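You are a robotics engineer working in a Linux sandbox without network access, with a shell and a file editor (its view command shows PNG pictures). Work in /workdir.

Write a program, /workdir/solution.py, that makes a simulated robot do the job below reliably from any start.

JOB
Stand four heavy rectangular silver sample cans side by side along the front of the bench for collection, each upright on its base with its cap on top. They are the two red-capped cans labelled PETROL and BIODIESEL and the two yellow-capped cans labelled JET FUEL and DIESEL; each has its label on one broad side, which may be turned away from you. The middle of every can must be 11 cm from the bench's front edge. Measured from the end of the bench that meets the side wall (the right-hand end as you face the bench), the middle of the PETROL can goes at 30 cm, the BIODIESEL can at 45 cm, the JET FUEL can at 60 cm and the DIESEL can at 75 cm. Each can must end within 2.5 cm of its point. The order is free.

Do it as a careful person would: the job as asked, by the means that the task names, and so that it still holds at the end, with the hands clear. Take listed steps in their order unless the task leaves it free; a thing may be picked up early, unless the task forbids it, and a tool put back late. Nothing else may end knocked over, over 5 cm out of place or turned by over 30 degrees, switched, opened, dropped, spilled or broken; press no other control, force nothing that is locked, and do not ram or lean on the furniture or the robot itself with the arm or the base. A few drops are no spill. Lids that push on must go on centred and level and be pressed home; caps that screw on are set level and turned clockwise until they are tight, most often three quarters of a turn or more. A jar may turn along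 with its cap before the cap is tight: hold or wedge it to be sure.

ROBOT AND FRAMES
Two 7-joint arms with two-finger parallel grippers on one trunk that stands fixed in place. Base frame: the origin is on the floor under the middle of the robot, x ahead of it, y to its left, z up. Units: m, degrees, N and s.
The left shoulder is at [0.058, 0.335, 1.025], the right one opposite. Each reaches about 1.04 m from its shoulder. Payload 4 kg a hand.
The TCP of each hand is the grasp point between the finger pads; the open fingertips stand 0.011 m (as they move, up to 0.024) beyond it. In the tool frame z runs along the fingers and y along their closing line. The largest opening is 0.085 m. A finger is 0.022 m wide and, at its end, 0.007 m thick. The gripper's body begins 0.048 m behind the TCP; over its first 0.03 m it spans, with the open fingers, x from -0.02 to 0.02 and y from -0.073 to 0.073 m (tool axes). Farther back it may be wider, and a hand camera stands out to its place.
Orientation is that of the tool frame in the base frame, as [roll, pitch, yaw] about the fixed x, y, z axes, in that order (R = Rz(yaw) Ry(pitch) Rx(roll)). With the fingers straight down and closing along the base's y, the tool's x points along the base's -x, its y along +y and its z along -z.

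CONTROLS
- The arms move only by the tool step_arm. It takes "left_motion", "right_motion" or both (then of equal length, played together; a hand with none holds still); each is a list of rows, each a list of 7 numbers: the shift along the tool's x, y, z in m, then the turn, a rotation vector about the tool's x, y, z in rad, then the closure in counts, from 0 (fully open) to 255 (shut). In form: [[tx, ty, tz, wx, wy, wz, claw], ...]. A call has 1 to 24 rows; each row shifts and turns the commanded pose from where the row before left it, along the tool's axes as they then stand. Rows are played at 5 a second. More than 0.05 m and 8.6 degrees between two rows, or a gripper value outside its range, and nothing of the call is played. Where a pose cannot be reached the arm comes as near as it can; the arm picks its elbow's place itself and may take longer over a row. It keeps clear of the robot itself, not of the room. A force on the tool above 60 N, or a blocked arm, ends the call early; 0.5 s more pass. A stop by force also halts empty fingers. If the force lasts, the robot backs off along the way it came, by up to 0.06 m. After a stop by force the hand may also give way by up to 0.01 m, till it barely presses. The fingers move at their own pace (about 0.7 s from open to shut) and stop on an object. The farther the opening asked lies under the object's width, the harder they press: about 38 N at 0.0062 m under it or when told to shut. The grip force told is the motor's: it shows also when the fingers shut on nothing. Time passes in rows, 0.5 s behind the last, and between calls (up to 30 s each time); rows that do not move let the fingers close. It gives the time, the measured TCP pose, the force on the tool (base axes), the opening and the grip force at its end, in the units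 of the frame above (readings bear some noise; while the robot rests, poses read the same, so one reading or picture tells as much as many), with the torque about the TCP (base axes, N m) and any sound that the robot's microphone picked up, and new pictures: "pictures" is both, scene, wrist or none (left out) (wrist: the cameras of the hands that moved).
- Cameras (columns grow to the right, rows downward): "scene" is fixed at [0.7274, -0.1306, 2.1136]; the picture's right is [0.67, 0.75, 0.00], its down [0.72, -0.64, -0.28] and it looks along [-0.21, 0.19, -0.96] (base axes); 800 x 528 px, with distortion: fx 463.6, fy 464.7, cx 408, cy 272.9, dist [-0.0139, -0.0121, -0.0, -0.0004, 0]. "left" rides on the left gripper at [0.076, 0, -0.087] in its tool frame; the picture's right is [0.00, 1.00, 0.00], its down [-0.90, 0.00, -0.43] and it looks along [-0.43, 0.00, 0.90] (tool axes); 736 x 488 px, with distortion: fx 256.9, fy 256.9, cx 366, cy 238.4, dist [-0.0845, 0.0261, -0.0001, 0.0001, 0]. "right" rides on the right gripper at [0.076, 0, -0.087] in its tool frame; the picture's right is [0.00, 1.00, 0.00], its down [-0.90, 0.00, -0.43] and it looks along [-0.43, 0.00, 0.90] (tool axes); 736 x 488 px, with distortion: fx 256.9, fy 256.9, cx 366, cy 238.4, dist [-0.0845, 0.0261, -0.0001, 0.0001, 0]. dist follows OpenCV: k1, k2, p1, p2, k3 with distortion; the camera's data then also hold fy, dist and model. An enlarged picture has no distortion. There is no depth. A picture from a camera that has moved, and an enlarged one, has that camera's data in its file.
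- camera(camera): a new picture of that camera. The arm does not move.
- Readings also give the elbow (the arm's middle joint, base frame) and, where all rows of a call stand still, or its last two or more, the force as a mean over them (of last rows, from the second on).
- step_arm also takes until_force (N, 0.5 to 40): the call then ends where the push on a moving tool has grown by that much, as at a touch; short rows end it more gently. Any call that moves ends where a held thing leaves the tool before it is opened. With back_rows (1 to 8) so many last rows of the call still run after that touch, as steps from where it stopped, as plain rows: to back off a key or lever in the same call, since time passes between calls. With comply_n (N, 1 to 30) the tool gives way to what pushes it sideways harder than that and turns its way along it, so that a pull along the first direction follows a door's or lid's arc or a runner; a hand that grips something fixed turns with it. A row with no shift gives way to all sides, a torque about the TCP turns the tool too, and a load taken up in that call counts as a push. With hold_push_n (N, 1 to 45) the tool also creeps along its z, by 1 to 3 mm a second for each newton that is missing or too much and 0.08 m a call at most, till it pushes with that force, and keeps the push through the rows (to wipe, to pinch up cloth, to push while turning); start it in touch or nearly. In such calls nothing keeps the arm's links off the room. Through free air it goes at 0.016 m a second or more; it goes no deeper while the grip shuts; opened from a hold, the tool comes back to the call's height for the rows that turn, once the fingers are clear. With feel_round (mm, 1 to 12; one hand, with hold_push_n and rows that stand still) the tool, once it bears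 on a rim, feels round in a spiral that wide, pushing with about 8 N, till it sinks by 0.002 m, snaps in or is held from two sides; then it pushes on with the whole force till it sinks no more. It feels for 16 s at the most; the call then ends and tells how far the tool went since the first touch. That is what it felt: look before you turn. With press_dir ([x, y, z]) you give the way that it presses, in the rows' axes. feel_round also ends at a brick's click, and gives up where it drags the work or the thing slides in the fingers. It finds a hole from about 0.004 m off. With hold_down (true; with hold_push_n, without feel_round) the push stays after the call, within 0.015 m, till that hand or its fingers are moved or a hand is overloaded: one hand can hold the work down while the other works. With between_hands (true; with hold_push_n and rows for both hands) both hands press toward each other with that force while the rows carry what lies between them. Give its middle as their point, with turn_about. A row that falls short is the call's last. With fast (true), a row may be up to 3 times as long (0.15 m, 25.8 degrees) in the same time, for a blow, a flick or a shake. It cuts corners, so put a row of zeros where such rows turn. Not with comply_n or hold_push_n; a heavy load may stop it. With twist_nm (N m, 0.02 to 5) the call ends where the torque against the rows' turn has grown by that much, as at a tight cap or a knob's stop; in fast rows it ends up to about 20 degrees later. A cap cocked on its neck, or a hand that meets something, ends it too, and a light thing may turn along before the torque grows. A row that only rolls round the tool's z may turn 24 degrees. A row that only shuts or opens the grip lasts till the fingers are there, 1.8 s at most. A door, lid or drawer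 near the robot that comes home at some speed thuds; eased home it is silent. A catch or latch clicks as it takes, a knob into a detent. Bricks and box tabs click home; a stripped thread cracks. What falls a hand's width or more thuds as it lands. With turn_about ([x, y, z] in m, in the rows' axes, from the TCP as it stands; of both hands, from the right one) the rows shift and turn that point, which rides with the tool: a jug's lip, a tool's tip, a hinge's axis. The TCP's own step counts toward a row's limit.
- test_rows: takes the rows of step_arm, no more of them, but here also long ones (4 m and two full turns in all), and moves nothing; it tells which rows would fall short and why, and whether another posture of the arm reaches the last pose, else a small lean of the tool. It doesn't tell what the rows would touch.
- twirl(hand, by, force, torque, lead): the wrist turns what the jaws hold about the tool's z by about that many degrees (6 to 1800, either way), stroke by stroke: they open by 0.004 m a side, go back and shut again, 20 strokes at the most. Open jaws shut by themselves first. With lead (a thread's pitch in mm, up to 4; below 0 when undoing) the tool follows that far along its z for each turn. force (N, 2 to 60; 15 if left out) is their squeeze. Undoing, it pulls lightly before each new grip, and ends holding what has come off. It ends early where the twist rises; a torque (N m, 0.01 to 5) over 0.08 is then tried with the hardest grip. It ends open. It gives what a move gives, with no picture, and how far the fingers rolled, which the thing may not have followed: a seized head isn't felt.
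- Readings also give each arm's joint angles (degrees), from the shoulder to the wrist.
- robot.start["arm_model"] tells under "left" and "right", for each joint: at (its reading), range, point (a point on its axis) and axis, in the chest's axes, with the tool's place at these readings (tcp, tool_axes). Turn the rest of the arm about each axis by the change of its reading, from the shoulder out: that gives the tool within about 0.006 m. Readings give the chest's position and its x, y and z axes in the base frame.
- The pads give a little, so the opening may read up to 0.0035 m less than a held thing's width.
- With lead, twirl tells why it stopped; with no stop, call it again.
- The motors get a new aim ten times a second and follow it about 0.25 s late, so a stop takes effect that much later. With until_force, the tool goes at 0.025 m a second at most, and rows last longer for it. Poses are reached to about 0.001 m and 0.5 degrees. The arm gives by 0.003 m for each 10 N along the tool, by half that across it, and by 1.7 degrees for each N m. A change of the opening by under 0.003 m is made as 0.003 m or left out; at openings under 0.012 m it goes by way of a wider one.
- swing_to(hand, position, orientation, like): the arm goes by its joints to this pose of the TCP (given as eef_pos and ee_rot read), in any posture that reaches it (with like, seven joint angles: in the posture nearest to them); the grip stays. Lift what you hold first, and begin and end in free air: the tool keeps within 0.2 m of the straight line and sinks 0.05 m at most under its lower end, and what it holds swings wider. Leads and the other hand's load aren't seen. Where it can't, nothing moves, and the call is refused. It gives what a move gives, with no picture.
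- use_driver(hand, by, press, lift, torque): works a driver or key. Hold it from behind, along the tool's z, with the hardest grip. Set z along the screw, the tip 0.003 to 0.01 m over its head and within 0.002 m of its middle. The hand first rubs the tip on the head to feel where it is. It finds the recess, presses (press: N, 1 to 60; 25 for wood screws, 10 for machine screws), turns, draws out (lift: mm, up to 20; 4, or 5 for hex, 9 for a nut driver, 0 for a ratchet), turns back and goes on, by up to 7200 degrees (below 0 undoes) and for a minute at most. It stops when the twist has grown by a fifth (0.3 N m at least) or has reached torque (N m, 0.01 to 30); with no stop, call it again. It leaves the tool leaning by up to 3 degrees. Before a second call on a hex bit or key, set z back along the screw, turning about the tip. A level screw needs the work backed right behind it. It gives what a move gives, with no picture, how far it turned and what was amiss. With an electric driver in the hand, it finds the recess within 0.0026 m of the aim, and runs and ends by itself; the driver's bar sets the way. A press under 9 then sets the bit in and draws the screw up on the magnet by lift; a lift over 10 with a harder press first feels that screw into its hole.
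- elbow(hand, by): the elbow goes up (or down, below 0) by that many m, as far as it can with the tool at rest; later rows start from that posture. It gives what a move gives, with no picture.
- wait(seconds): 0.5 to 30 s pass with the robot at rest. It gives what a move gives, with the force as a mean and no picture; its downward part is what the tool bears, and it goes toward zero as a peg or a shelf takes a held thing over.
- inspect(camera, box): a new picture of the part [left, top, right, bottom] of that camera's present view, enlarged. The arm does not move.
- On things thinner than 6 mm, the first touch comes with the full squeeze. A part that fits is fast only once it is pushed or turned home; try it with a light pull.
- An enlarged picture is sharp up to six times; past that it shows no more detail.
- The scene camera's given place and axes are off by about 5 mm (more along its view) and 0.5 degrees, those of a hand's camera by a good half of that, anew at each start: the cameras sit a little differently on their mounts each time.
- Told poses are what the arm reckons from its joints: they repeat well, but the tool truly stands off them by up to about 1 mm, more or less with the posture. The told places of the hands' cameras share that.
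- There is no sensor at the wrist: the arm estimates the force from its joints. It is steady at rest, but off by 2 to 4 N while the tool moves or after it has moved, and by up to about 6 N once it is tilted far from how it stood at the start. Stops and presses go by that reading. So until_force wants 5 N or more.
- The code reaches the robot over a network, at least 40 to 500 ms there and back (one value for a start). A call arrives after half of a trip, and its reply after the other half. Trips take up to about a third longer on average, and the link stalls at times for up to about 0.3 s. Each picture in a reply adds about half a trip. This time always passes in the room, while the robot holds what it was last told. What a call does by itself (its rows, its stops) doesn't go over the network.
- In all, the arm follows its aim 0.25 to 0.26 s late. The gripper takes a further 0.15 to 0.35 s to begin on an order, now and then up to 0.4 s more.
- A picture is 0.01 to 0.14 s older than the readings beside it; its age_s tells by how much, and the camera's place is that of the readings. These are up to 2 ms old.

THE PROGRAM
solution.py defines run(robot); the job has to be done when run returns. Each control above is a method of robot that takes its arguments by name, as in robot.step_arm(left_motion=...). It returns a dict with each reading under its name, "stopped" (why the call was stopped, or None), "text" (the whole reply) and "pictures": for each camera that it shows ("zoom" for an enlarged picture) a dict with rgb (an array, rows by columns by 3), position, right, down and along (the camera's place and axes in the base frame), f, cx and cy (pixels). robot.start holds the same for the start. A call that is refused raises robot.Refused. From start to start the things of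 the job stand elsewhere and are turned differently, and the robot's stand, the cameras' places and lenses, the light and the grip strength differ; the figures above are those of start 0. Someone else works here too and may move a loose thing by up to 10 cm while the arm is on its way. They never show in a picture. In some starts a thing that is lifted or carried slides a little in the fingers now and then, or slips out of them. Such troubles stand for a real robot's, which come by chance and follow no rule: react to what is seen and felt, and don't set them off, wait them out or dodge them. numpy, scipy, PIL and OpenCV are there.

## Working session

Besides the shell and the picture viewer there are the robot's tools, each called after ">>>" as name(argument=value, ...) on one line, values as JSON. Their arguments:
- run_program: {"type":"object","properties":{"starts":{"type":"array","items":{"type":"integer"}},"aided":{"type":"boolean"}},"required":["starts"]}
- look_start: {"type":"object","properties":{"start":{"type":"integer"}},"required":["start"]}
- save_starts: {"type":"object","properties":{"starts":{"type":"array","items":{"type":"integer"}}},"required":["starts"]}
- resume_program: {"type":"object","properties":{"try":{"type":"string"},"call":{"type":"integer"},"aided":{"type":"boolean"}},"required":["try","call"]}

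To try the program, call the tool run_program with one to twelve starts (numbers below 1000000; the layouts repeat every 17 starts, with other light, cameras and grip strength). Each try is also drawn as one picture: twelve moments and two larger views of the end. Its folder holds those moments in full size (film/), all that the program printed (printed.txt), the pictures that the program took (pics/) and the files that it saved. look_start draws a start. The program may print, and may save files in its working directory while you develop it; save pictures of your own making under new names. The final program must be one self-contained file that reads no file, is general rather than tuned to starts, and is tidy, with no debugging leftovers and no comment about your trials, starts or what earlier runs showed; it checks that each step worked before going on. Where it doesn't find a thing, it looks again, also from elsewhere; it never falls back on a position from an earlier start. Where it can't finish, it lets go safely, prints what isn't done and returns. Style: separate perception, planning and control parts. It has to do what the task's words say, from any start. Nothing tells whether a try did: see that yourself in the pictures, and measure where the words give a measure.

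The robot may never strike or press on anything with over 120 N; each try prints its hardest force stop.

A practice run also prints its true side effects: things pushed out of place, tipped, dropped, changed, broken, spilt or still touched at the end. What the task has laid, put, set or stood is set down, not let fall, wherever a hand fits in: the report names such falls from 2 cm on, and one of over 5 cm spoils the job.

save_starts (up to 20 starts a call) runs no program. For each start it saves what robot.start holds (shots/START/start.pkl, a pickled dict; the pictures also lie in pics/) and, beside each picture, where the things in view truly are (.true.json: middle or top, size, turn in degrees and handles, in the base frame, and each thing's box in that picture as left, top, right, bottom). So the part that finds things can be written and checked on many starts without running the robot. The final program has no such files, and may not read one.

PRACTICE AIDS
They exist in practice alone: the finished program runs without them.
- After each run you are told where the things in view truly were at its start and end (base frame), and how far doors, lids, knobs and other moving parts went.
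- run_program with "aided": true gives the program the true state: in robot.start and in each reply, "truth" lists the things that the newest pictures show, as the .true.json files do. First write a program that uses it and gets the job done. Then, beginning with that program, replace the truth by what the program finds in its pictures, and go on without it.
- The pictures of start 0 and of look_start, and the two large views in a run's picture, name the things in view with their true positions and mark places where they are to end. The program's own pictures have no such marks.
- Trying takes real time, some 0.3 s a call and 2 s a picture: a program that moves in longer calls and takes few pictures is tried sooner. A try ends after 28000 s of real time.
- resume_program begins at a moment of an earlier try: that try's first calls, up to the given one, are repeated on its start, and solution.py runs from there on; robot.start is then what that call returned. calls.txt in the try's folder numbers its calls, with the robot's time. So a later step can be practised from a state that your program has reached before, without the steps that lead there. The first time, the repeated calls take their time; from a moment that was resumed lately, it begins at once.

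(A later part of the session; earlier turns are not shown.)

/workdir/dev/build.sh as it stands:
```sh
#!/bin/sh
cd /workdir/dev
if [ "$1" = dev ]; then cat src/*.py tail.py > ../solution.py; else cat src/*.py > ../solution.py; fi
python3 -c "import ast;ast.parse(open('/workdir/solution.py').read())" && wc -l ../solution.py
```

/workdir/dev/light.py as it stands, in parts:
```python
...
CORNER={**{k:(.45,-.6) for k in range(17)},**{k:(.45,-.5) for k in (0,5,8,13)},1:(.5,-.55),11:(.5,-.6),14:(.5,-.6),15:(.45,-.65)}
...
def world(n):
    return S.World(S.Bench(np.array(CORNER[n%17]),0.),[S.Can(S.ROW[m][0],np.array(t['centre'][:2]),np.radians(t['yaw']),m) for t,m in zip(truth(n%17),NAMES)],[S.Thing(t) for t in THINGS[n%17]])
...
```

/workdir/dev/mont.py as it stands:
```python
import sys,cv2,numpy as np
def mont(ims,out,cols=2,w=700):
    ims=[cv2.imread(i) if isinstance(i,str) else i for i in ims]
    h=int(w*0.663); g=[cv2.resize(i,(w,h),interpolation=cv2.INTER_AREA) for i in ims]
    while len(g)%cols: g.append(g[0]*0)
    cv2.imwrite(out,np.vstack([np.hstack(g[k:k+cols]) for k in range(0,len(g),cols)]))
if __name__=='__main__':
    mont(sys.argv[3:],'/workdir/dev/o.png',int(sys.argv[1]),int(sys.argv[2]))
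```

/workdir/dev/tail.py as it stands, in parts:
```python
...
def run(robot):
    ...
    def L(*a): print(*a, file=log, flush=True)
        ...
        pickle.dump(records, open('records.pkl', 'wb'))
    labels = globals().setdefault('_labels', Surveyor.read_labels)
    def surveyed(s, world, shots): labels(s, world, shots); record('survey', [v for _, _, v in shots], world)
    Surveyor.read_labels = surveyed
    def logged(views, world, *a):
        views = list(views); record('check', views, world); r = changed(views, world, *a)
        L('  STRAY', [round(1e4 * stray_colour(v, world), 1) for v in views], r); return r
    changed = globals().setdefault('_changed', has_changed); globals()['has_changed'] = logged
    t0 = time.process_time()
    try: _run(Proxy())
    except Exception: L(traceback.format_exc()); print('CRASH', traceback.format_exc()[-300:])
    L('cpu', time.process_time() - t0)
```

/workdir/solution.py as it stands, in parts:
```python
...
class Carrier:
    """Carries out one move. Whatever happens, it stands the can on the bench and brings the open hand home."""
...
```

```bash
cd /workdir/dev; diff tail_log.py tail_stale.py; python3 - <<'EOF'
s=open('tail.py').read()
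extra='''    fake = robot.start['right_eef_pos'][0] and Proxy
    mode = 'stale' if any(abs(t['centre'][0] - 0.593) < 0.002 or abs(t['centre'][0] - 0.759) < 0.002 for t in robot.start['truth']) else 'false'
    L('MODE', mode)
    plain = globals().setdefault('_stray', stray_colour); globals()['stray_colour'] = plain
    if mode == 'false':
        inner = globals()['has_changed']
        def noisy(views, world):
            globals()['stray_colour'] = lambda v, w: plain(v, w) + 0.002
            try: return inner(views, world)
            finally: globals()['stray_colour'] = plain; L('  LEEWAY', world.leeway)
        globals()['has_changed'] = noisy
    else:
        start_run = globals().setdefault('_carry', Carrier.run); count = [0]
        def stale(s):
            count[0] += 1; L('  LEEWAY', s.world.leeway)
            others = [c for c in s.world.cans if c is not s.can]
            if count[0] == 1: others[0].xy = others[0].xy + [0.0, 0.05]
            if count[0] == 3: s.world.things[0].xy = s.world.things[0].xy + [0.0, 0.1]
            if count[0] == 5: s.can.xy = s.can.xy + [0.0, 0.03]
            return start_run(s)
        Carrier.run = stale
'''
s=s.replace("    t0 = time.process_time()\n", extra+"    t0 = time.process_time()\n")
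open('tail_alarm.py','w').write(s)
EOF
cat src/*.py tail_alarm.py > ../solution.py; python3 -c "import ast;ast.parse(open('/workdir/solution.py').read())"
```

```text
45a46,59
>     rng = np.random.default_rng(int(abs(robot.start['pictures']['scene']['position'][0]) * 1e4))
>     when, count, plan = rng.integers(0, 4), [0], Planner.next_move
>     def stale(s, w):
>         if count[0] == when:
>             m = plan(s, w); kind = rng.choice(['target', 'target', 'can', 'thing'])
>             o = m.can if kind == 'target' else rng.choice([c for c in w.cans if c is not m.can]) if kind == 'can' else min(w.things, key=lambda t: np.linalg.norm(t.xy - m.can.xy))
>             for _ in range(200):
>                 d = rng.uniform(0.025, 0.10) * heading(rng.uniform(0, 6.28))
>                 pts = (o.place(footprint(0)) if kind != 'thing' else circle(o.xy, THING_RADIUS)) + d
>                 if min(g.min() for g in w.outlines(pts, o).values()) > 0.012 and w.bench.local(pts)[:, 0].min() > 0:
>                     o.xy = o.xy + d; L('STALE', kind, o if kind != 'thing' else o.xy, d); print('stale', kind, d); break
>         count[0] += 1
>         return plan(s, w)
>     Planner.next_move = stale
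```

>>> run_program(starts=[1002,1010,1082,835], aided=true)

```text
start 1002: the program ran to its end; ended at 384 s after 125 calls; force stops 0; side effects: none; picture: runs/031_start1002/film.png
truly, at the start (base frame, m): sample can middle [0.759, 0.245, 1.092], turned -70.0 degrees; sample can middle [0.734, -0.17, 1.092], turned -175.0 degrees; sample can middle [0.74, 0.064, 1.092], turned -120.0 degrees; sample can middle [0.88, 0.079, 1.092], turned -92.0 degrees
truly, at the end (base frame, m): sample can middle [0.56, 0.153, 1.092], turned -90.0 degrees; sample can middle [0.558, -0.301, 1.092], turned 174.0 degrees; sample can middle [0.56, 0.0, 1.092], turned -91.0 degrees; sample can middle [0.564, -0.156, 1.092], turned -93.0 degrees
PETROL: something on the bench seems to have moved
PETROL: something on the bench seems to have moved
BIODIESEL: something on the bench seems to have moved
All four cans stand on their points.

start 1010: the program ran to its end; ended at 361 s after 122 calls; force stops 0; side effects: none; picture: runs/031_start1010/film.png
truly, at the start (base frame, m): sample can middle [0.593, 0.274, 1.092], turned -70.0 degrees; sample can middle [0.613, -0.206, 1.092], turned -175.0 degrees; sample can middle [0.57, -0.049, 1.092], turned -120.0 degrees; sample can middle [0.718, -0.095, 1.092], turned -92.0 degrees
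truly, at the end (base frame, m): sample can middle [0.559, 0.147, 1.092], turned -90.0 degrees; sample can middle [0.561, -0.302, 1.092], turned -175.0 degrees; sample can middle [0.561, 0.0, 1.092], turned -90.0 degrees; sample can middle [0.559, -0.153, 1.092], turned -91.0 degrees
JET FUEL: something on the bench seems to have moved
PETROL: something on the bench seems to have moved
DIESEL: something on the bench seems to have moved
All four cans stand on their points.

start 1082: the program ran to its end; ended at 422 s after 119 calls; force stops 0; side effects: none; picture: runs/031_start1082/film.png
truly, at the start (base frame, m): sample can middle [0.766, 0.23, 1.092], turned -70.0 degrees; sample can middle [0.777, -0.285, 1.092], turned -175.0 degrees; sample can middle [0.753, 0.082, 1.092], turned -120.0 degrees; sample can middle [0.883, 0.07, 1.092], turned -92.0 degrees
truly, at the end (base frame, m): sample can middle [0.61, 0.148, 1.092], turned -89.0 degrees; sample can middle [0.61, -0.302, 1.092], turned 165.0 degrees; sample can middle [0.61, -0.001, 1.092], turned -91.0 degrees; sample can middle [0.61, -0.152, 1.092], turned -92.0 degrees
PETROL: something on the bench seems to have moved
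PETROL: something on the bench seems to have moved
All four cans stand on their points.

start 835: the program ran to its end; ended at 354 s after 116 calls; force stops 0; side effects: none; picture: runs/031_start835/film.png
truly, at the start (base frame, m): sample can middle [0.694, 0.163, 1.092], turned -70.0 degrees; sample can middle [0.711, -0.288, 1.092], turned -175.0 degrees; sample can middle [0.687, -0.063, 1.092], turned -120.0 degrees; sample can middle [0.826, -0.077, 1.092], turned -92.0 degrees
truly, at the end (base frame, m): sample can middle [0.564, 0.147, 1.092], turned -80.0 degrees; sample can middle [0.561, -0.301, 1.092], turned -175.0 degrees; sample can middle [0.563, 0.0, 1.092], turned -90.0 degrees; sample can middle [0.564, -0.152, 1.092], turned -93.0 degrees
PETROL: something on the bench seems to have moved
JET FUEL: something on the bench seems to have moved
All four cans stand on their points.
```

```bash
cd /workdir/dev; ./build.sh; R=$(ls -d ../runs/*_start1082 | tail -1); P=${R%_start*}; for r in ${P}_start*; do echo "== ${r##*/}"; grep -E "MODE|LEEWAY|!!|LOOK" $r/log.txt | cut -c1-70 | sed 's/ bench.*//' | uniq | tr '\n' ';'; echo; done
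```

```text
1396 ../solution.py
== 031_start1002
MODE stale;LOOK True;  LEEWAY 0.0004;!! approach Trouble('something on the;LOOK True;  LEEWAY 0.0004;LOOK True;  LEEWAY 0.0004;!! approach Trouble('something on the;LOOK True;  LEEWAY 0.0004;LOOK True;  LEEWAY 0.0004;!! approach Trouble('something on the;LOOK True;  LEEWAY 0.0004;LOOK True;  LEEWAY 0.0004;LOOK True;
== 031_start1010
MODE stale;LOOK True;  LEEWAY 0.0004;!! approach Trouble('something on the;LOOK True;  LEEWAY 0.0004;LOOK True;  LEEWAY 0.0004;!! approach Trouble('something on the;LOOK True;  LEEWAY 0.0004;LOOK True;  LEEWAY 0.0004;!! approach Trouble('something on the;LOOK True;  LEEWAY 0.0004;LOOK True;  LEEWAY 0.0004;LOOK True;
== 031_start1082
MODE false;LOOK True;  LEEWAY 0.0004;!! approach Trouble('something on the;LOOK True;  LEEWAY 0.0012000000000000001;!! approach Trouble('something on the;LOOK True;  LEEWAY 0.0036000000000000003;LOOK True;  LEEWAY 0.0036000000000000003;LOOK True;  LEEWAY 0.0036000000000000003;LOOK True;  LEEWAY 0.0036000000000000003;LOOK True;
== 031_start835
MODE false;LOOK True;  LEEWAY 0.0004;!! approach Trouble('something on the;LOOK True;  LEEWAY 0.0012000000000000001;!! approach Trouble('something on the;LOOK True;  LEEWAY 0.0036000000000000003;LOOK True;  LEEWAY 0.0036000000000000003;LOOK True;  LEEWAY 0.0036000000000000003;LOOK True;  LEEWAY 0.0036000000000000003;LOOK True;
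```

```bash
cd /workdir/dev; ./build.sh; cp ../solution.py final_v2.py; cat src/*.py | cmp - ../solution.py && echo clean; grep -nE "truth|open\(|pickle|BUDGET|wrapper" ../solution.py
```

```text
1396 ../solution.py
clean
```

>>> run_program(starts=[2006,2007,2008,2009,2010,2011,2012,2013,2014,2015,2016,2017], aided=false)

```text
start 2006: the program ran to its end; ended at 312 s after 120 calls; force stops 0; side effects: none; picture: runs/032_start2006/film.png
truly, at the start (base frame, m): sample can middle [0.706, 0.334, 1.092], turned -70.0 degrees; sample can middle [0.724, -0.231, 1.092], turned -175.0 degrees; sample can middle [0.686, -0.017, 1.092], turned -120.0 degrees; sample can middle [0.819, -0.056, 1.092], turned -92.0 degrees
truly, at the end (base frame, m): sample can middle [0.566, 0.254, 1.092], turned -90.0 degrees; sample can middle [0.562, -0.203, 1.092], turned -175.0 degrees; sample can middle [0.563, 0.097, 1.092], turned -90.0 degrees; sample can middle [0.562, -0.053, 1.092], turned -91.0 degrees
DIESEL: the can no longer hangs free in the fingers
DIESEL: the can no longer hangs free in the fingers
All four cans stand on their points.

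start 2007: the program ran to its end; ended at 296 s after 110 calls; force stops 0; side effects: none; picture: runs/032_start2007/film.png
truly, at the start (base frame, m): sample can middle [0.673, 0.307, 1.092], turned -70.0 degrees; sample can middle [0.704, -0.166, 1.092], turned -175.0 degrees; sample can middle [0.663, -0.002, 1.092], turned -120.0 degrees; sample can middle [0.787, 0.025, 1.092], turned -92.0 degrees
truly, at the end (base frame, m): sample can middle [0.61, 0.196, 1.092], turned -91.0 degrees; sample can middle [0.609, -0.256, 1.092], turned -175.0 degrees; sample can middle [0.609, 0.047, 1.092], turned -90.0 degrees; sample can middle [0.611, -0.104, 1.092], turned -91.0 degrees
BIODIESEL: the can no longer hangs free in the fingers
All four cans stand on their points.

start 2008: the program ran to its end; ended at 269 s after 100 calls; force stops 0; side effects: none; picture: runs/032_start2008/film.png
truly, at the start (base frame, m): sample can middle [0.694, 0.163, 1.092], turned -70.0 degrees; sample can middle [0.711, -0.288, 1.092], turned -175.0 degrees; sample can middle [0.687, -0.063, 1.092], turned -120.0 degrees; sample can middle [0.826, -0.077, 1.092], turned -92.0 degrees
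truly, at the end (base frame, m): sample can middle [0.562, 0.148, 1.092], turned -80.0 degrees; sample can middle [0.56, -0.302, 1.092], turned -175.0 degrees; sample can middle [0.562, -0.002, 1.092], turned -91.0 degrees; sample can middle [0.561, -0.151, 1.092], turned -91.0 degrees
All four cans stand on their points.

start 2009: the program ran to its end; ended at 367 s after 131 calls; force stops 0; side effects: none; picture: runs/032_start2009/film.png
truly, at the start (base frame, m): sample can middle [0.704, 0.368, 1.092], turned -70.0 degrees; sample can middle [0.727, -0.195, 1.092], turned -175.0 degrees; sample can middle [0.721, 0.048, 1.092], turned -120.0 degrees; sample can middle [0.856, 0.062, 1.092], turned -92.0 degrees
truly, at the end (base frame, m): sample can middle [0.563, 0.158, 1.092], turned -91.0 degrees; sample can middle [0.557, -0.3, 1.092], turned -175.0 degrees; sample can middle [0.559, 0.0, 1.092], turned -91.0 degrees; sample can middle [0.559, -0.15, 1.092], turned -92.0 degrees
JET FUEL: the can no longer hangs free in the fingers
JET FUEL: the can no longer hangs free in the fingers
DIESEL: the can no longer hangs free in the fingers
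All four cans stand on their points.

start 2010: the program ran to its end; ended at 255 s after 99 calls; force stops 0; side effects: none; picture: runs/032_start2010/film.png
truly, at the start (base frame, m): sample can middle [0.557, 0.322, 1.092], turned -70.0 degrees; sample can middle [0.554, -0.218, 1.092], turned -175.0 degrees; sample can middle [0.577, -0.033, 1.092], turned -120.0 degrees; sample can middle [0.711, -0.052, 1.092], turned -92.0 degrees; measuring cylinder middle [0.703, -0.271, 1.12], turned -82.0 degrees
truly, at the end (base frame, m): sample can middle [0.561, 0.149, 1.092], turned -90.0 degrees; sample can middle [0.562, -0.301, 1.092], turned -175.0 degrees; sample can middle [0.561, 0.001, 1.092], turned -89.0 degrees; sample can middle [0.559, -0.151, 1.092], turned -92.0 degrees; measuring cylinder middle [0.703, -0.271, 1.12], turned -82.0 degrees
All four cans stand on their points.

start 2011: the program ran to its end; ended at 310 s after 107 calls; force stops 0; side effects: none; picture: runs/032_start2011/film.png
truly, at the start (base frame, m): sample can middle [0.7, 0.237, 1.092], turned -70.0 degrees; sample can middle [0.704, -0.139, 1.092], turned -175.0 degrees; sample can middle [0.651, -0.012, 1.092], turned -120.0 degrees; sample can middle [0.814, 0.021, 1.092], turned -92.0 degrees
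truly, at the end (base frame, m): sample can middle [0.562, 0.249, 1.092], turned -90.0 degrees; sample can middle [0.56, -0.2, 1.092], turned -175.0 degrees; sample can middle [0.561, 0.1, 1.092], turned -90.0 degrees; sample can middle [0.561, -0.05, 1.092], turned -91.0 degrees
BIODIESEL: the can did not come up
All four cans stand on their points.

start 2012: the program ran to its end; ended at 282 s after 102 calls; force stops 0; side effects: none; picture: runs/032_start2012/film.png
truly, at the start (base frame, m): sample can middle [0.706, 0.144, 1.092], turned -70.0 degrees; sample can middle [0.744, -0.3, 1.092], turned -175.0 degrees; sample can middle [0.714, -0.096, 1.092], turned -120.0 degrees; sample can middle [0.826, -0.088, 1.092], turned -92.0 degrees
truly, at the end (base frame, m): sample can middle [0.56, 0.15, 1.092], turned -81.0 degrees; sample can middle [0.56, -0.3, 1.092], turned -175.0 degrees; sample can middle [0.56, 0.0, 1.092], turned -90.0 degrees; sample can middle [0.56, -0.149, 1.092], turned -92.0 degrees
All four cans stand on their points.

start 2013: the program ran to its end; ended at 276 s after 98 calls; force stops 0; side effects: none; picture: runs/032_start2013/film.png
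truly, at the start (base frame, m): sample can middle [0.593, 0.274, 1.092], turned -70.0 degrees; sample can middle [0.613, -0.206, 1.092], turned -175.0 degrees; sample can middle [0.57, -0.049, 1.092], turned -120.0 degrees; sample can middle [0.718, -0.095, 1.092], turned -92.0 degrees; measuring cylinder middle [0.759, -0.271, 1.12], turned -82.0 degrees
truly, at the end (base frame, m): sample can middle [0.563, 0.151, 1.092], turned -90.0 degrees; sample can middle [0.561, -0.298, 1.092], turned -175.0 degrees; sample can middle [0.562, 0.001, 1.092], turned -90.0 degrees; sample can middle [0.561, -0.149, 1.092], turned -92.0 degrees
All four cans stand on their points.

start 2014: the program ran to its end; ended at 285 s after 99 calls; force stops 0; side effects: none; picture: runs/032_start2014/film.png
truly, at the start (base frame, m): sample can middle [0.538, 0.316, 1.092], turned -70.0 degrees; sample can middle [0.55, -0.244, 1.092], turned -175.0 degrees; sample can middle [0.492, 0.084, 1.092], turned -120.0 degrees; sample can middle [0.704, 0.113, 1.092], turned -92.0 degrees; measuring cylinder middle [0.697, -0.171, 1.12], turned -82.0 degrees
truly, at the end (base frame, m): sample can middle [0.563, 0.248, 1.092], turned -91.0 degrees; sample can middle [0.562, -0.202, 1.092], turned -175.0 degrees; sample can middle [0.562, 0.099, 1.092], turned -90.0 degrees; sample can middle [0.563, -0.052, 1.092], turned -92.0 degrees; measuring cylinder middle [0.697, -0.171, 1.12], turned -82.0 degrees
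All four cans stand on their points.

start 2015: the program ran to its end; ended at 318 s after 104 calls; force stops 0; side effects: none; picture: runs/032_start2015/film.png
truly, at the start (base frame, m): sample can middle [0.697, 0.464, 1.092], turned -70.0 degrees; sample can middle [0.688, -0.043, 1.092], turned -175.0 degrees; sample can middle [0.732, 0.106, 1.092], turned -120.0 degrees; sample can middle [0.861, 0.087, 1.092], turned -92.0 degrees
truly, at the end (base frame, m): sample can middle [0.564, 0.148, 1.092], turned -90.0 degrees; sample can middle [0.563, -0.3, 1.092], turned -175.0 degrees; sample can middle [0.562, 0.001, 1.092], turned -90.0 degrees; sample can middle [0.561, -0.152, 1.092], turned -92.0 degrees
All four cans stand on their points.

start 2016: the program ran to its end; ended at 292 s after 118 calls; force stops 0; side effects: none; picture: runs/032_start2016/film.png
truly, at the start (base frame, m): sample can middle [0.507, 0.254, 1.092], turned -70.0 degrees; sample can middle [0.499, -0.255, 1.092], turned -175.0 degrees; sample can middle [0.527, -0.032, 1.092], turned -120.0 degrees; sample can middle [0.681, -0.046, 1.092], turned -92.0 degrees; measuring cylinder middle [0.723, -0.271, 1.12], turned -82.0 degrees
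truly, at the end (base frame, m): sample can middle [0.561, 0.145, 1.092], turned -90.0 degrees; sample can middle [0.557, -0.303, 1.092], turned -175.0 degrees; sample can middle [0.56, -0.003, 1.092], turned -180.0 degrees; sample can middle [0.561, -0.153, 1.092], turned -92.0 degrees; measuring cylinder middle [0.723, -0.271, 1.12], turned -82.0 degrees
JET FUEL: the can no longer hangs free in the fingers
DIESEL: the can no longer hangs free in the fingers
All four cans stand on their points.

start 2017: the program ran to its end; ended at 304 s after 99 calls; force stops 0; side effects: none; picture: runs/032_start2017/film.png
truly, at the start (base frame, m): sample can middle [0.766, 0.23, 1.092], turned -70.0 degrees; sample can middle [0.777, -0.285, 1.092], turned -175.0 degrees; sample can middle [0.753, 0.082, 1.092], turned -120.0 degrees; sample can middle [0.883, 0.07, 1.092], turned -92.0 degrees
truly, at the end (base frame, m): sample can middle [0.61, 0.149, 1.092], turned -90.0 degrees; sample can middle [0.61, -0.299, 1.092], turned -175.0 degrees; sample can middle [0.61, 0.001, 1.092], turned -91.0 degrees; sample can middle [0.611, -0.151, 1.092], turned -91.0 degrees
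All four cans stand on their points.
```

>>> run_program(starts=[2018,2019,2020,2021,2022,31337,52001,73456,140009,333333,765432,999001], aided=false)

```text
start 2018: the program ran to its end; ended at 310 s after 109 calls; force stops 0; side effects: none; picture: runs/033_start2018/film.png
truly, at the start (base frame, m): sample can middle [0.529, 0.198, 1.092], turned -70.0 degrees; sample can middle [0.494, -0.3, 1.092], turned -175.0 degrees; sample can middle [0.511, -0.026, 1.092], turned -120.0 degrees; sample can middle [0.685, -0.048, 1.092], turned -92.0 degrees; measuring cylinder middle [0.704, -0.271, 1.12], turned -82.0 degrees
truly, at the end (base frame, m): sample can middle [0.561, 0.145, 1.092], turned -81.0 degrees; sample can middle [0.559, -0.301, 1.092], turned -175.0 degrees; sample can middle [0.558, -0.001, 1.092], turned -179.0 degrees; sample can middle [0.561, -0.15, 1.092], turned -92.0 degrees; measuring cylinder middle [0.704, -0.271, 1.12], turned -82.0 degrees
All four cans stand on their points.

start 2019: the program ran to its end; ended at 295 s after 100 calls; force stops 0; side effects: none; picture: runs/033_start2019/film.png
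truly, at the start (base frame, m): sample can middle [0.668, 0.245, 1.092], turned -70.0 degrees; sample can middle [0.687, -0.18, 1.092], turned -175.0 degrees; sample can middle [0.69, 0.096, 1.092], turned -120.0 degrees; sample can middle [0.846, 0.101, 1.092], turned -92.0 degrees
truly, at the end (base frame, m): sample can middle [0.559, 0.251, 1.092], turned -90.0 degrees; sample can middle [0.558, -0.197, 1.092], turned -175.0 degrees; sample can middle [0.557, 0.104, 1.092], turned -90.0 degrees; sample can middle [0.56, -0.049, 1.092], turned -91.0 degrees
All four cans stand on their points.

start 2020: the program ran to its end; ended at 309 s after 101 calls; force stops 0; side effects: none; picture: runs/033_start2020/film.png
truly, at the start (base frame, m): sample can middle [0.718, 0.173, 1.092], turned -70.0 degrees; sample can middle [0.744, -0.136, 1.092], turned -175.0 degrees; sample can middle [0.742, -0.008, 1.092], turned -120.0 degrees; sample can middle [0.873, 0.029, 1.092], turned -92.0 degrees
truly, at the end (base frame, m): sample can middle [0.61, 0.148, 1.092], turned -80.0 degrees; sample can middle [0.608, -0.3, 1.092], turned -175.0 degrees; sample can middle [0.611, 0.001, 1.092], turned -90.0 degrees; sample can middle [0.61, -0.149, 1.092], turned -92.0 degrees
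All four cans stand on their points.

start 2021: the program ran to its end; ended at 339 s after 115 calls; force stops 0; side effects: none; picture: runs/033_start2021/film.png
truly, at the start (base frame, m): sample can middle [0.691, 0.376, 1.092], turned -70.0 degrees; sample can middle [0.691, -0.099, 1.092], turned -175.0 degrees; sample can middle [0.72, 0.091, 1.092], turned -120.0 degrees; sample can middle [0.889, 0.043, 1.092], turned -92.0 degrees
truly, at the end (base frame, m): sample can middle [0.559, 0.097, 1.092], turned -91.0 degrees; sample can middle [0.564, -0.353, 1.092], turned -175.0 degrees; sample can middle [0.561, -0.052, 1.092], turned -90.0 degrees; sample can middle [0.564, -0.204, 1.092], turned -102.0 degrees
All four cans stand on their points.

start 2022: the program ran to its end; ended at 300 s after 101 calls; force stops 0; side effects: none; picture: runs/033_start2022/film.png
truly, at the start (base frame, m): sample can middle [0.759, 0.245, 1.092], turned -70.0 degrees; sample can middle [0.734, -0.17, 1.092], turned -175.0 degrees; sample can middle [0.74, 0.064, 1.092], turned -120.0 degrees; sample can middle [0.88, 0.079, 1.092], turned -92.0 degrees
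truly, at the end (base frame, m): sample can middle [0.563, 0.145, 1.092], turned -90.0 degrees; sample can middle [0.564, -0.303, 1.092], turned -175.0 degrees; sample can middle [0.563, -0.005, 1.092], turned -90.0 degrees; sample can middle [0.564, -0.156, 1.092], turned -92.0 degrees
All four cans stand on their points.

start 31337: the program ran to its end; ended at 337 s after 123 calls; force stops 0; side effects: none; picture: runs/033_start31337/film.png
truly, at the start (base frame, m): sample can middle [0.706, 0.144, 1.092], turned -70.0 degrees; sample can middle [0.744, -0.3, 1.092], turned -175.0 degrees; sample can middle [0.714, -0.096, 1.092], turned -120.0 degrees; sample can middle [0.826, -0.088, 1.092], turned -92.0 degrees
truly, at the end (base frame, m): sample can middle [0.561, 0.147, 1.092], turned -81.0 degrees; sample can middle [0.555, -0.302, 1.092], turned -175.0 degrees; sample can middle [0.56, 0.0, 1.092], turned -90.0 degrees; sample can middle [0.559, -0.153, 1.092], turned -91.0 degrees
DIESEL: the can no longer hangs free in the fingers
BIODIESEL: the can did not come up
All four cans stand on their points.

start 52001: the program ran to its end; ended at 332 s after 121 calls; force stops 0; side effects: none; picture: runs/033_start52001/film.png
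truly, at the start (base frame, m): sample can middle [0.691, 0.376, 1.092], turned -70.0 degrees; sample can middle [0.691, -0.099, 1.092], turned -175.0 degrees; sample can middle [0.72, 0.091, 1.092], turned -120.0 degrees; sample can middle [0.889, 0.043, 1.092], turned -92.0 degrees
truly, at the end (base frame, m): sample can middle [0.56, 0.099, 1.092], turned -90.0 degrees; sample can middle [0.56, -0.35, 1.092], turned -175.0 degrees; sample can middle [0.56, -0.049, 1.092], turned -91.0 degrees; sample can middle [0.56, -0.199, 1.092], turned -102.0 degrees
JET FUEL: the can no longer hangs free in the fingers
DIESEL: the can no longer hangs free in the fingers
All four cans stand on their points.

start 73456: the program ran to its end; ended at 362 s after 130 calls; force stops 0; side effects: none; picture: runs/033_start73456/film.png
truly, at the start (base frame, m): sample can middle [0.759, 0.245, 1.092], turned -70.0 degrees; sample can middle [0.734, -0.17, 1.092], turned -175.0 degrees; sample can middle [0.74, 0.064, 1.092], turned -120.0 degrees; sample can middle [0.88, 0.079, 1.092], turned -92.0 degrees
truly, at the end (base frame, m): sample can middle [0.564, 0.145, 1.092], turned -90.0 degrees; sample can middle [0.563, -0.305, 1.092], turned -176.0 degrees; sample can middle [0.563, -0.005, 1.092], turned -90.0 degrees; sample can middle [0.564, -0.156, 1.092], turned -92.0 degrees
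PETROL: the can no longer hangs free in the fingers
JET FUEL: the can no longer hangs free in the fingers
DIESEL: the can no longer hangs free in the fingers
All four cans stand on their points.

start 140009: the program ran to its end; ended at 320 s after 112 calls; force stops 0; side effects: none; picture: runs/033_start140009/film.png
truly, at the start (base frame, m): sample can middle [0.718, 0.173, 1.092], turned -70.0 degrees; sample can middle [0.744, -0.136, 1.092], turned -175.0 degrees; sample can middle [0.742, -0.008, 1.092], turned -120.0 degrees; sample can middle [0.873, 0.029, 1.092], turned -92.0 degrees
truly, at the end (base frame, m): sample can middle [0.61, 0.148, 1.092], turned -80.0 degrees; sample can middle [0.613, -0.301, 1.092], turned -175.0 degrees; sample can middle [0.612, -0.002, 1.092], turned -90.0 degrees; sample can middle [0.608, -0.15, 1.092], turned -94.0 degrees
BIODIESEL: the can no longer hangs free in the fingers
All four cans stand on their points.

start 333333: the program ran to its end; ended at 287 s after 101 calls; force stops 0; side effects: none; picture: runs/033_start333333/film.png
truly, at the start (base frame, m): sample can middle [0.718, 0.173, 1.092], turned -70.0 degrees; sample can middle [0.744, -0.136, 1.092], turned -175.0 degrees; sample can middle [0.742, -0.008, 1.092], turned -120.0 degrees; sample can middle [0.873, 0.029, 1.092], turned -92.0 degrees
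truly, at the end (base frame, m): sample can middle [0.609, 0.155, 1.092], turned -90.0 degrees; sample can middle [0.609, -0.295, 1.092], turned -175.0 degrees; sample can middle [0.607, 0.004, 1.092], turned -90.0 degrees; sample can middle [0.609, -0.145, 1.092], turned -92.0 degrees
All four cans stand on their points.

start 765432: the program ran to its end; ended at 280 s after 100 calls; force stops 0; side effects: none; picture: runs/033_start765432/film.png
truly, at the start (base frame, m): sample can middle [0.593, 0.274, 1.092], turned -70.0 degrees; sample can middle [0.613, -0.206, 1.092], turned -175.0 degrees; sample can middle [0.57, -0.049, 1.092], turned -120.0 degrees; sample can middle [0.718, -0.095, 1.092], turned -92.0 degrees
truly, at the end (base frame, m): sample can middle [0.563, 0.151, 1.092], turned -91.0 degrees; sample can middle [0.562, -0.299, 1.092], turned -175.0 degrees; sample can middle [0.563, 0.0, 1.092], turned -90.0 degrees; sample can middle [0.562, -0.148, 1.092], turned -92.0 degrees
All four cans stand on their points.

start 999001: the program ran to its end; ended at 296 s after 100 calls; force stops 0; side effects: none; picture: runs/033_start999001/film.png
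truly, at the start (base frame, m): sample can middle [0.668, 0.245, 1.092], turned -70.0 degrees; sample can middle [0.687, -0.18, 1.092], turned -175.0 degrees; sample can middle [0.69, 0.096, 1.092], turned -120.0 degrees; sample can middle [0.846, 0.101, 1.092], turned -92.0 degrees
truly, at the end (base frame, m): sample can middle [0.559, 0.251, 1.092], turned -90.0 degrees; sample can middle [0.561, -0.2, 1.092], turned -175.0 degrees; sample can middle [0.559, 0.102, 1.092], turned -90.0 degrees; sample can middle [0.562, -0.049, 1.092], turned -91.0 degrees
All four cans stand on their points.
```

```bash
cd /workdir/dev; cat > final_check.py <<'EOF'
import numpy as np, glob, cv2
from light import CORNER
# true end places as reported: DIESEL, PETROL, JET FUEL, BIODIESEL
END={2006:(.566,.254,.562,-.203,.563,.097,.562,-.053),2007:(.61,.196,.609,-.256,.609,.047,.611,-.104),2008:(.562,.148,.56,-.302,.562,-.002,.561,-.151),
2009:(.563,.158,.557,-.3,.559,0,.559,-.15),2010:(.561,.149,.562,-.301,.561,.001,.559,-.151),2011:(.562,.249,.56,-.2,.561,.1,.561,-.05),
2012:(.56,.15,.56,-.3,.56,0,.56,-.149),2013:(.563,.151,.561,-.298,.562,.001,.561,-.149),2014:(.563,.248,.562,-.202,.562,.099,.563,-.052),
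2015:(.564,.148,.563,-.3,.562,.001,.561,-.152),2016:(.561,.145,.557,-.303,.56,-.003,.561,-.153),2017:(.61,.149,.61,-.299,.61,.001,.611,-.151),
2018:(.561,.145,.559,-.301,.558,-.001,.561,-.15),2019:(.559,.251,.558,-.197,.557,.104,.56,-.049),2020:(.61,.148,.608,-.3,.611,.001,.61,-.149),
2021:(.559,.097,.564,-.353,.561,-.052,.564,-.204),2022:(.563,.145,.564,-.303,.563,-.005,.564,-.156),31337:(.561,.147,.555,-.302,.56,0,.559,-.153),
52001:(.56,.099,.56,-.35,.56,-.049,.56,-.199),73456:(.564,.145,.563,-.305,.563,-.005,.564,-.156),140009:(.61,.148,.613,-.301,.612,-.002,.608,-.15),
333333:(.609,.155,.609,-.295,.607,.004,.609,-.145),765432:(.563,.151,.562,-.299,.563,0,.562,-.148),999001:(.559,.251,.561,-.2,.559,.102,.562,-.049)}
miss={n:np.linalg.norm(np.reshape(e,(4,2))-CORNER[n%17]-np.array([[.11,.75],[.11,.3],[.11,.6],[.11,.45]]),axis=1).max() for n,e in END.items()}
print(len(miss),'tries; layouts',len({n%17 for n in END}),'; worst miss cm',round(100*max(miss.values()),2))
slips={r:open(r+'/printed.txt').read().count(': the can') for r in glob.glob('/workdir/runs/03[23]_start*')}
print('tries with slips',sum(v>0 for v in slips.values()),'slips',sum(slips.values()))
ims=[cv2.imread(sorted(glob.glob(f'/workdir/runs/03[23]_start{n}/pics/*_left.png'))[-1])[40:300,120:620] for n in (2007,2009,2014,2021,73456,999001)]
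ims=[cv2.resize(i,None,fx=1.6,fy=1.6,interpolation=cv2.INTER_CUBIC) for i in ims]
cv2.imwrite('o.png',np.vstack([np.hstack(ims[k:k+2]) for k in (0,2,4)]))
EOF
python3 final_check.py; cmp ../solution.py ../runs/033_start999001/solution.py && echo "solution.py is the tried one"
```

```text
24 tries; layouts 17 ; worst miss cm 0.85
tries with slips 9 slips 17
solution.py is the tried one
```

View /workdir/dev/o.png

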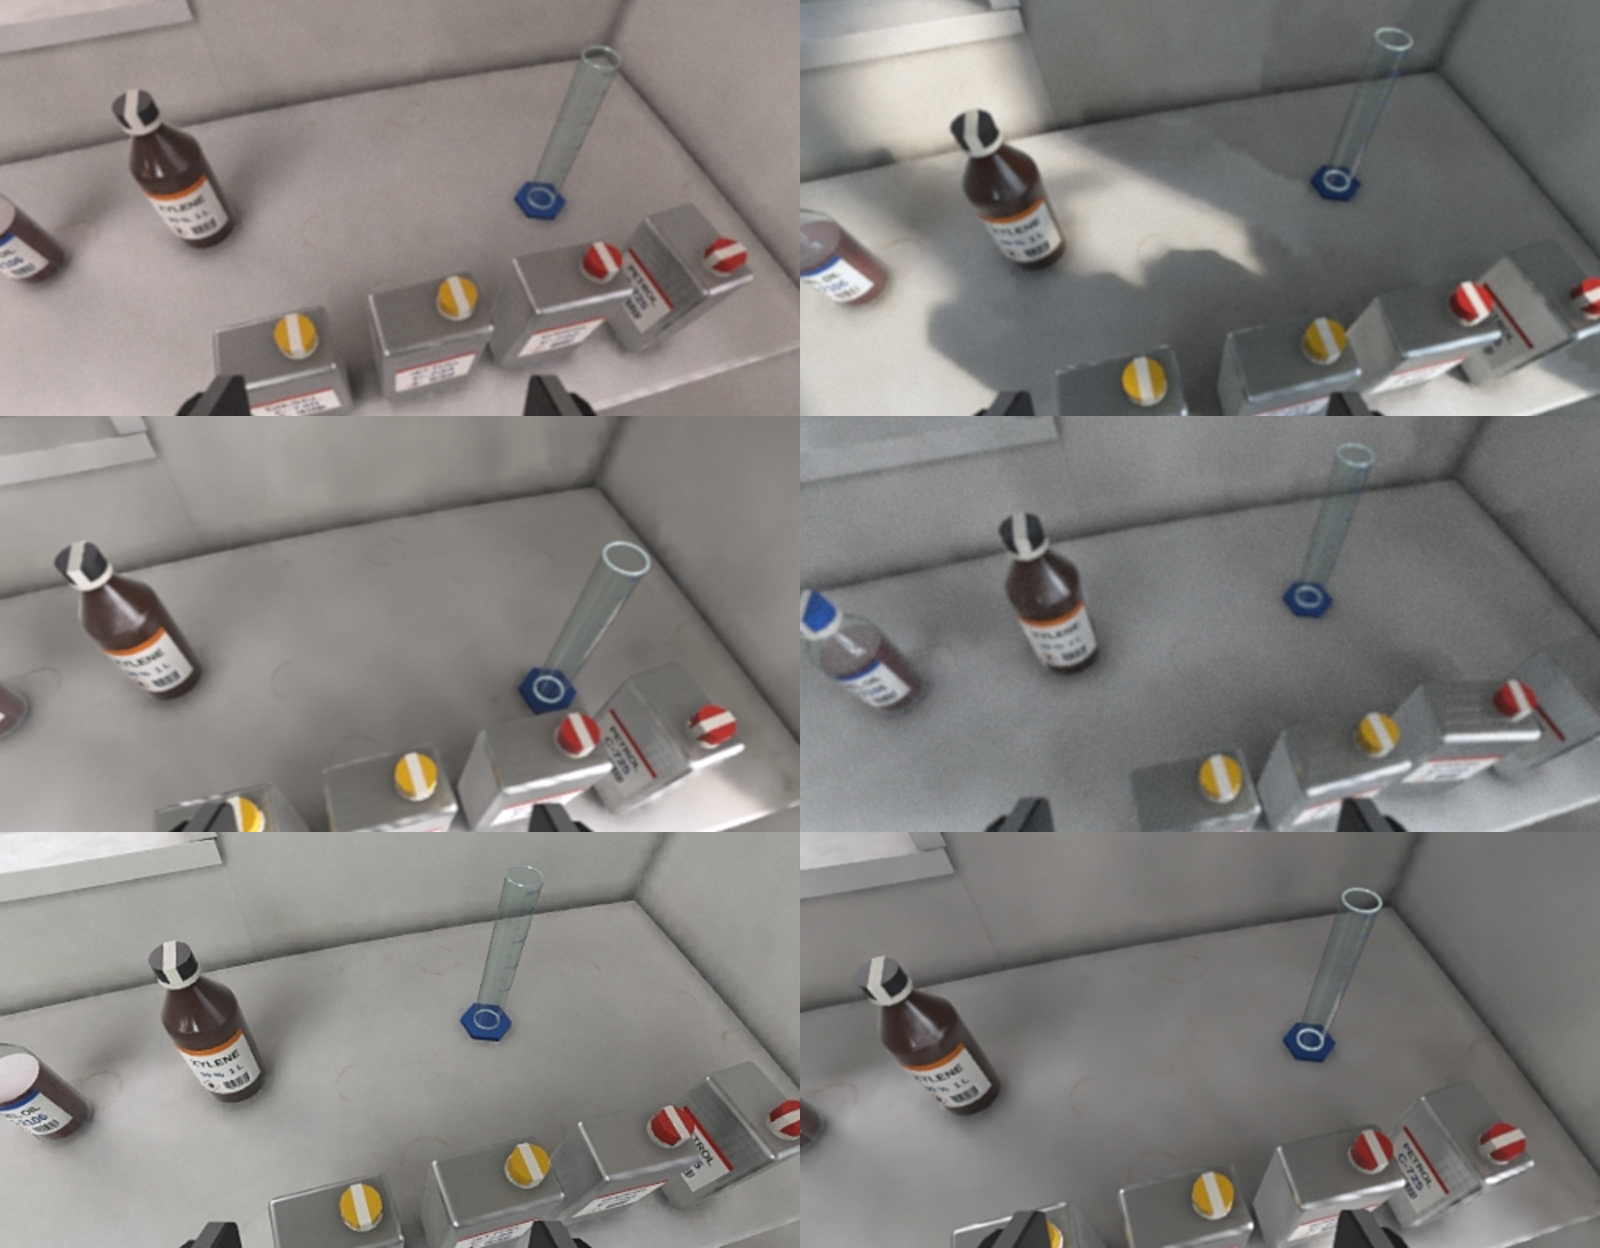

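View /workdir/runs/033_start73456/film.png

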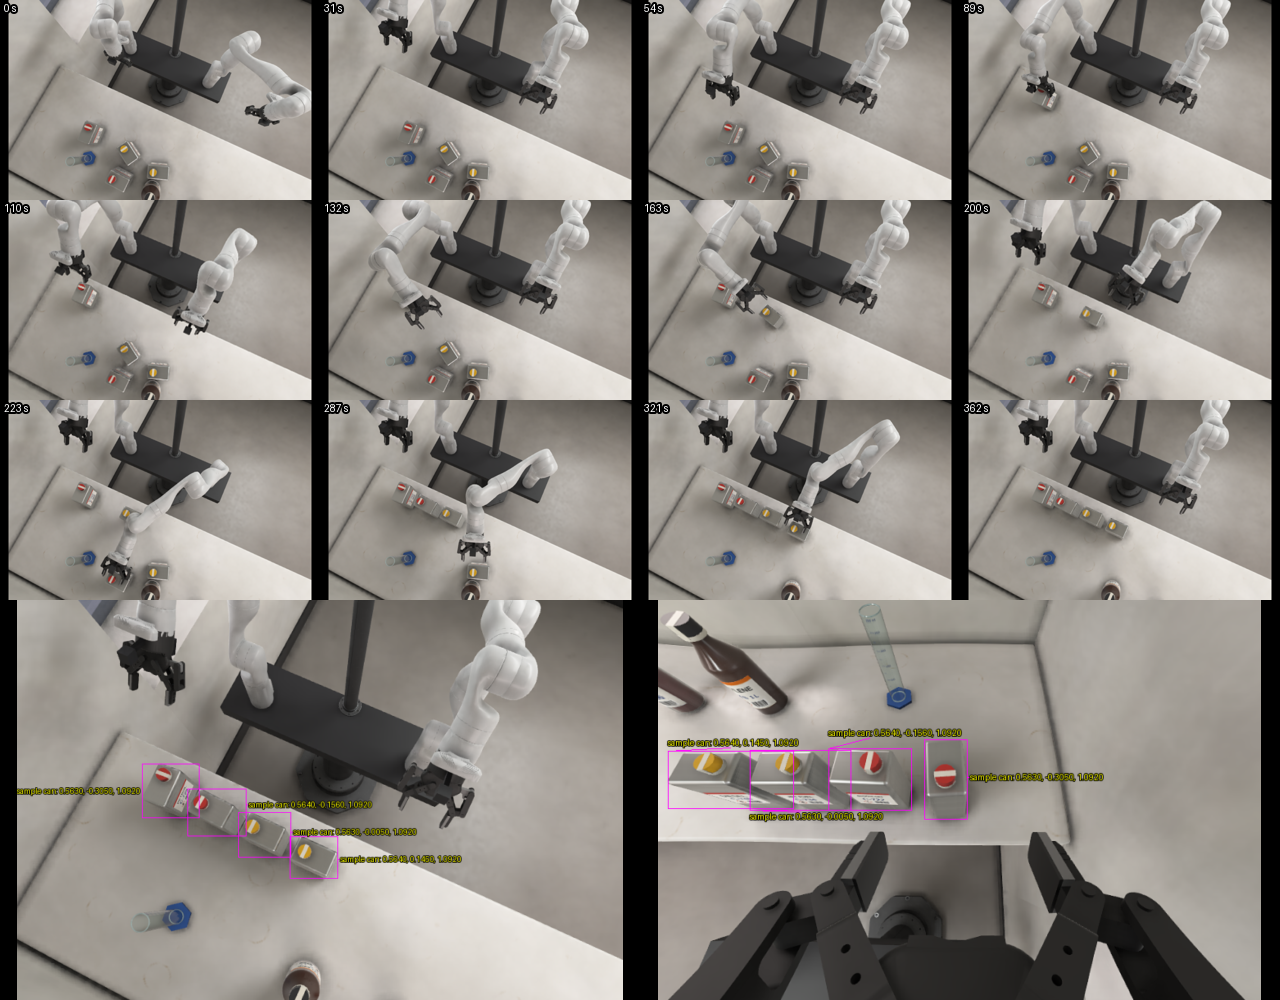

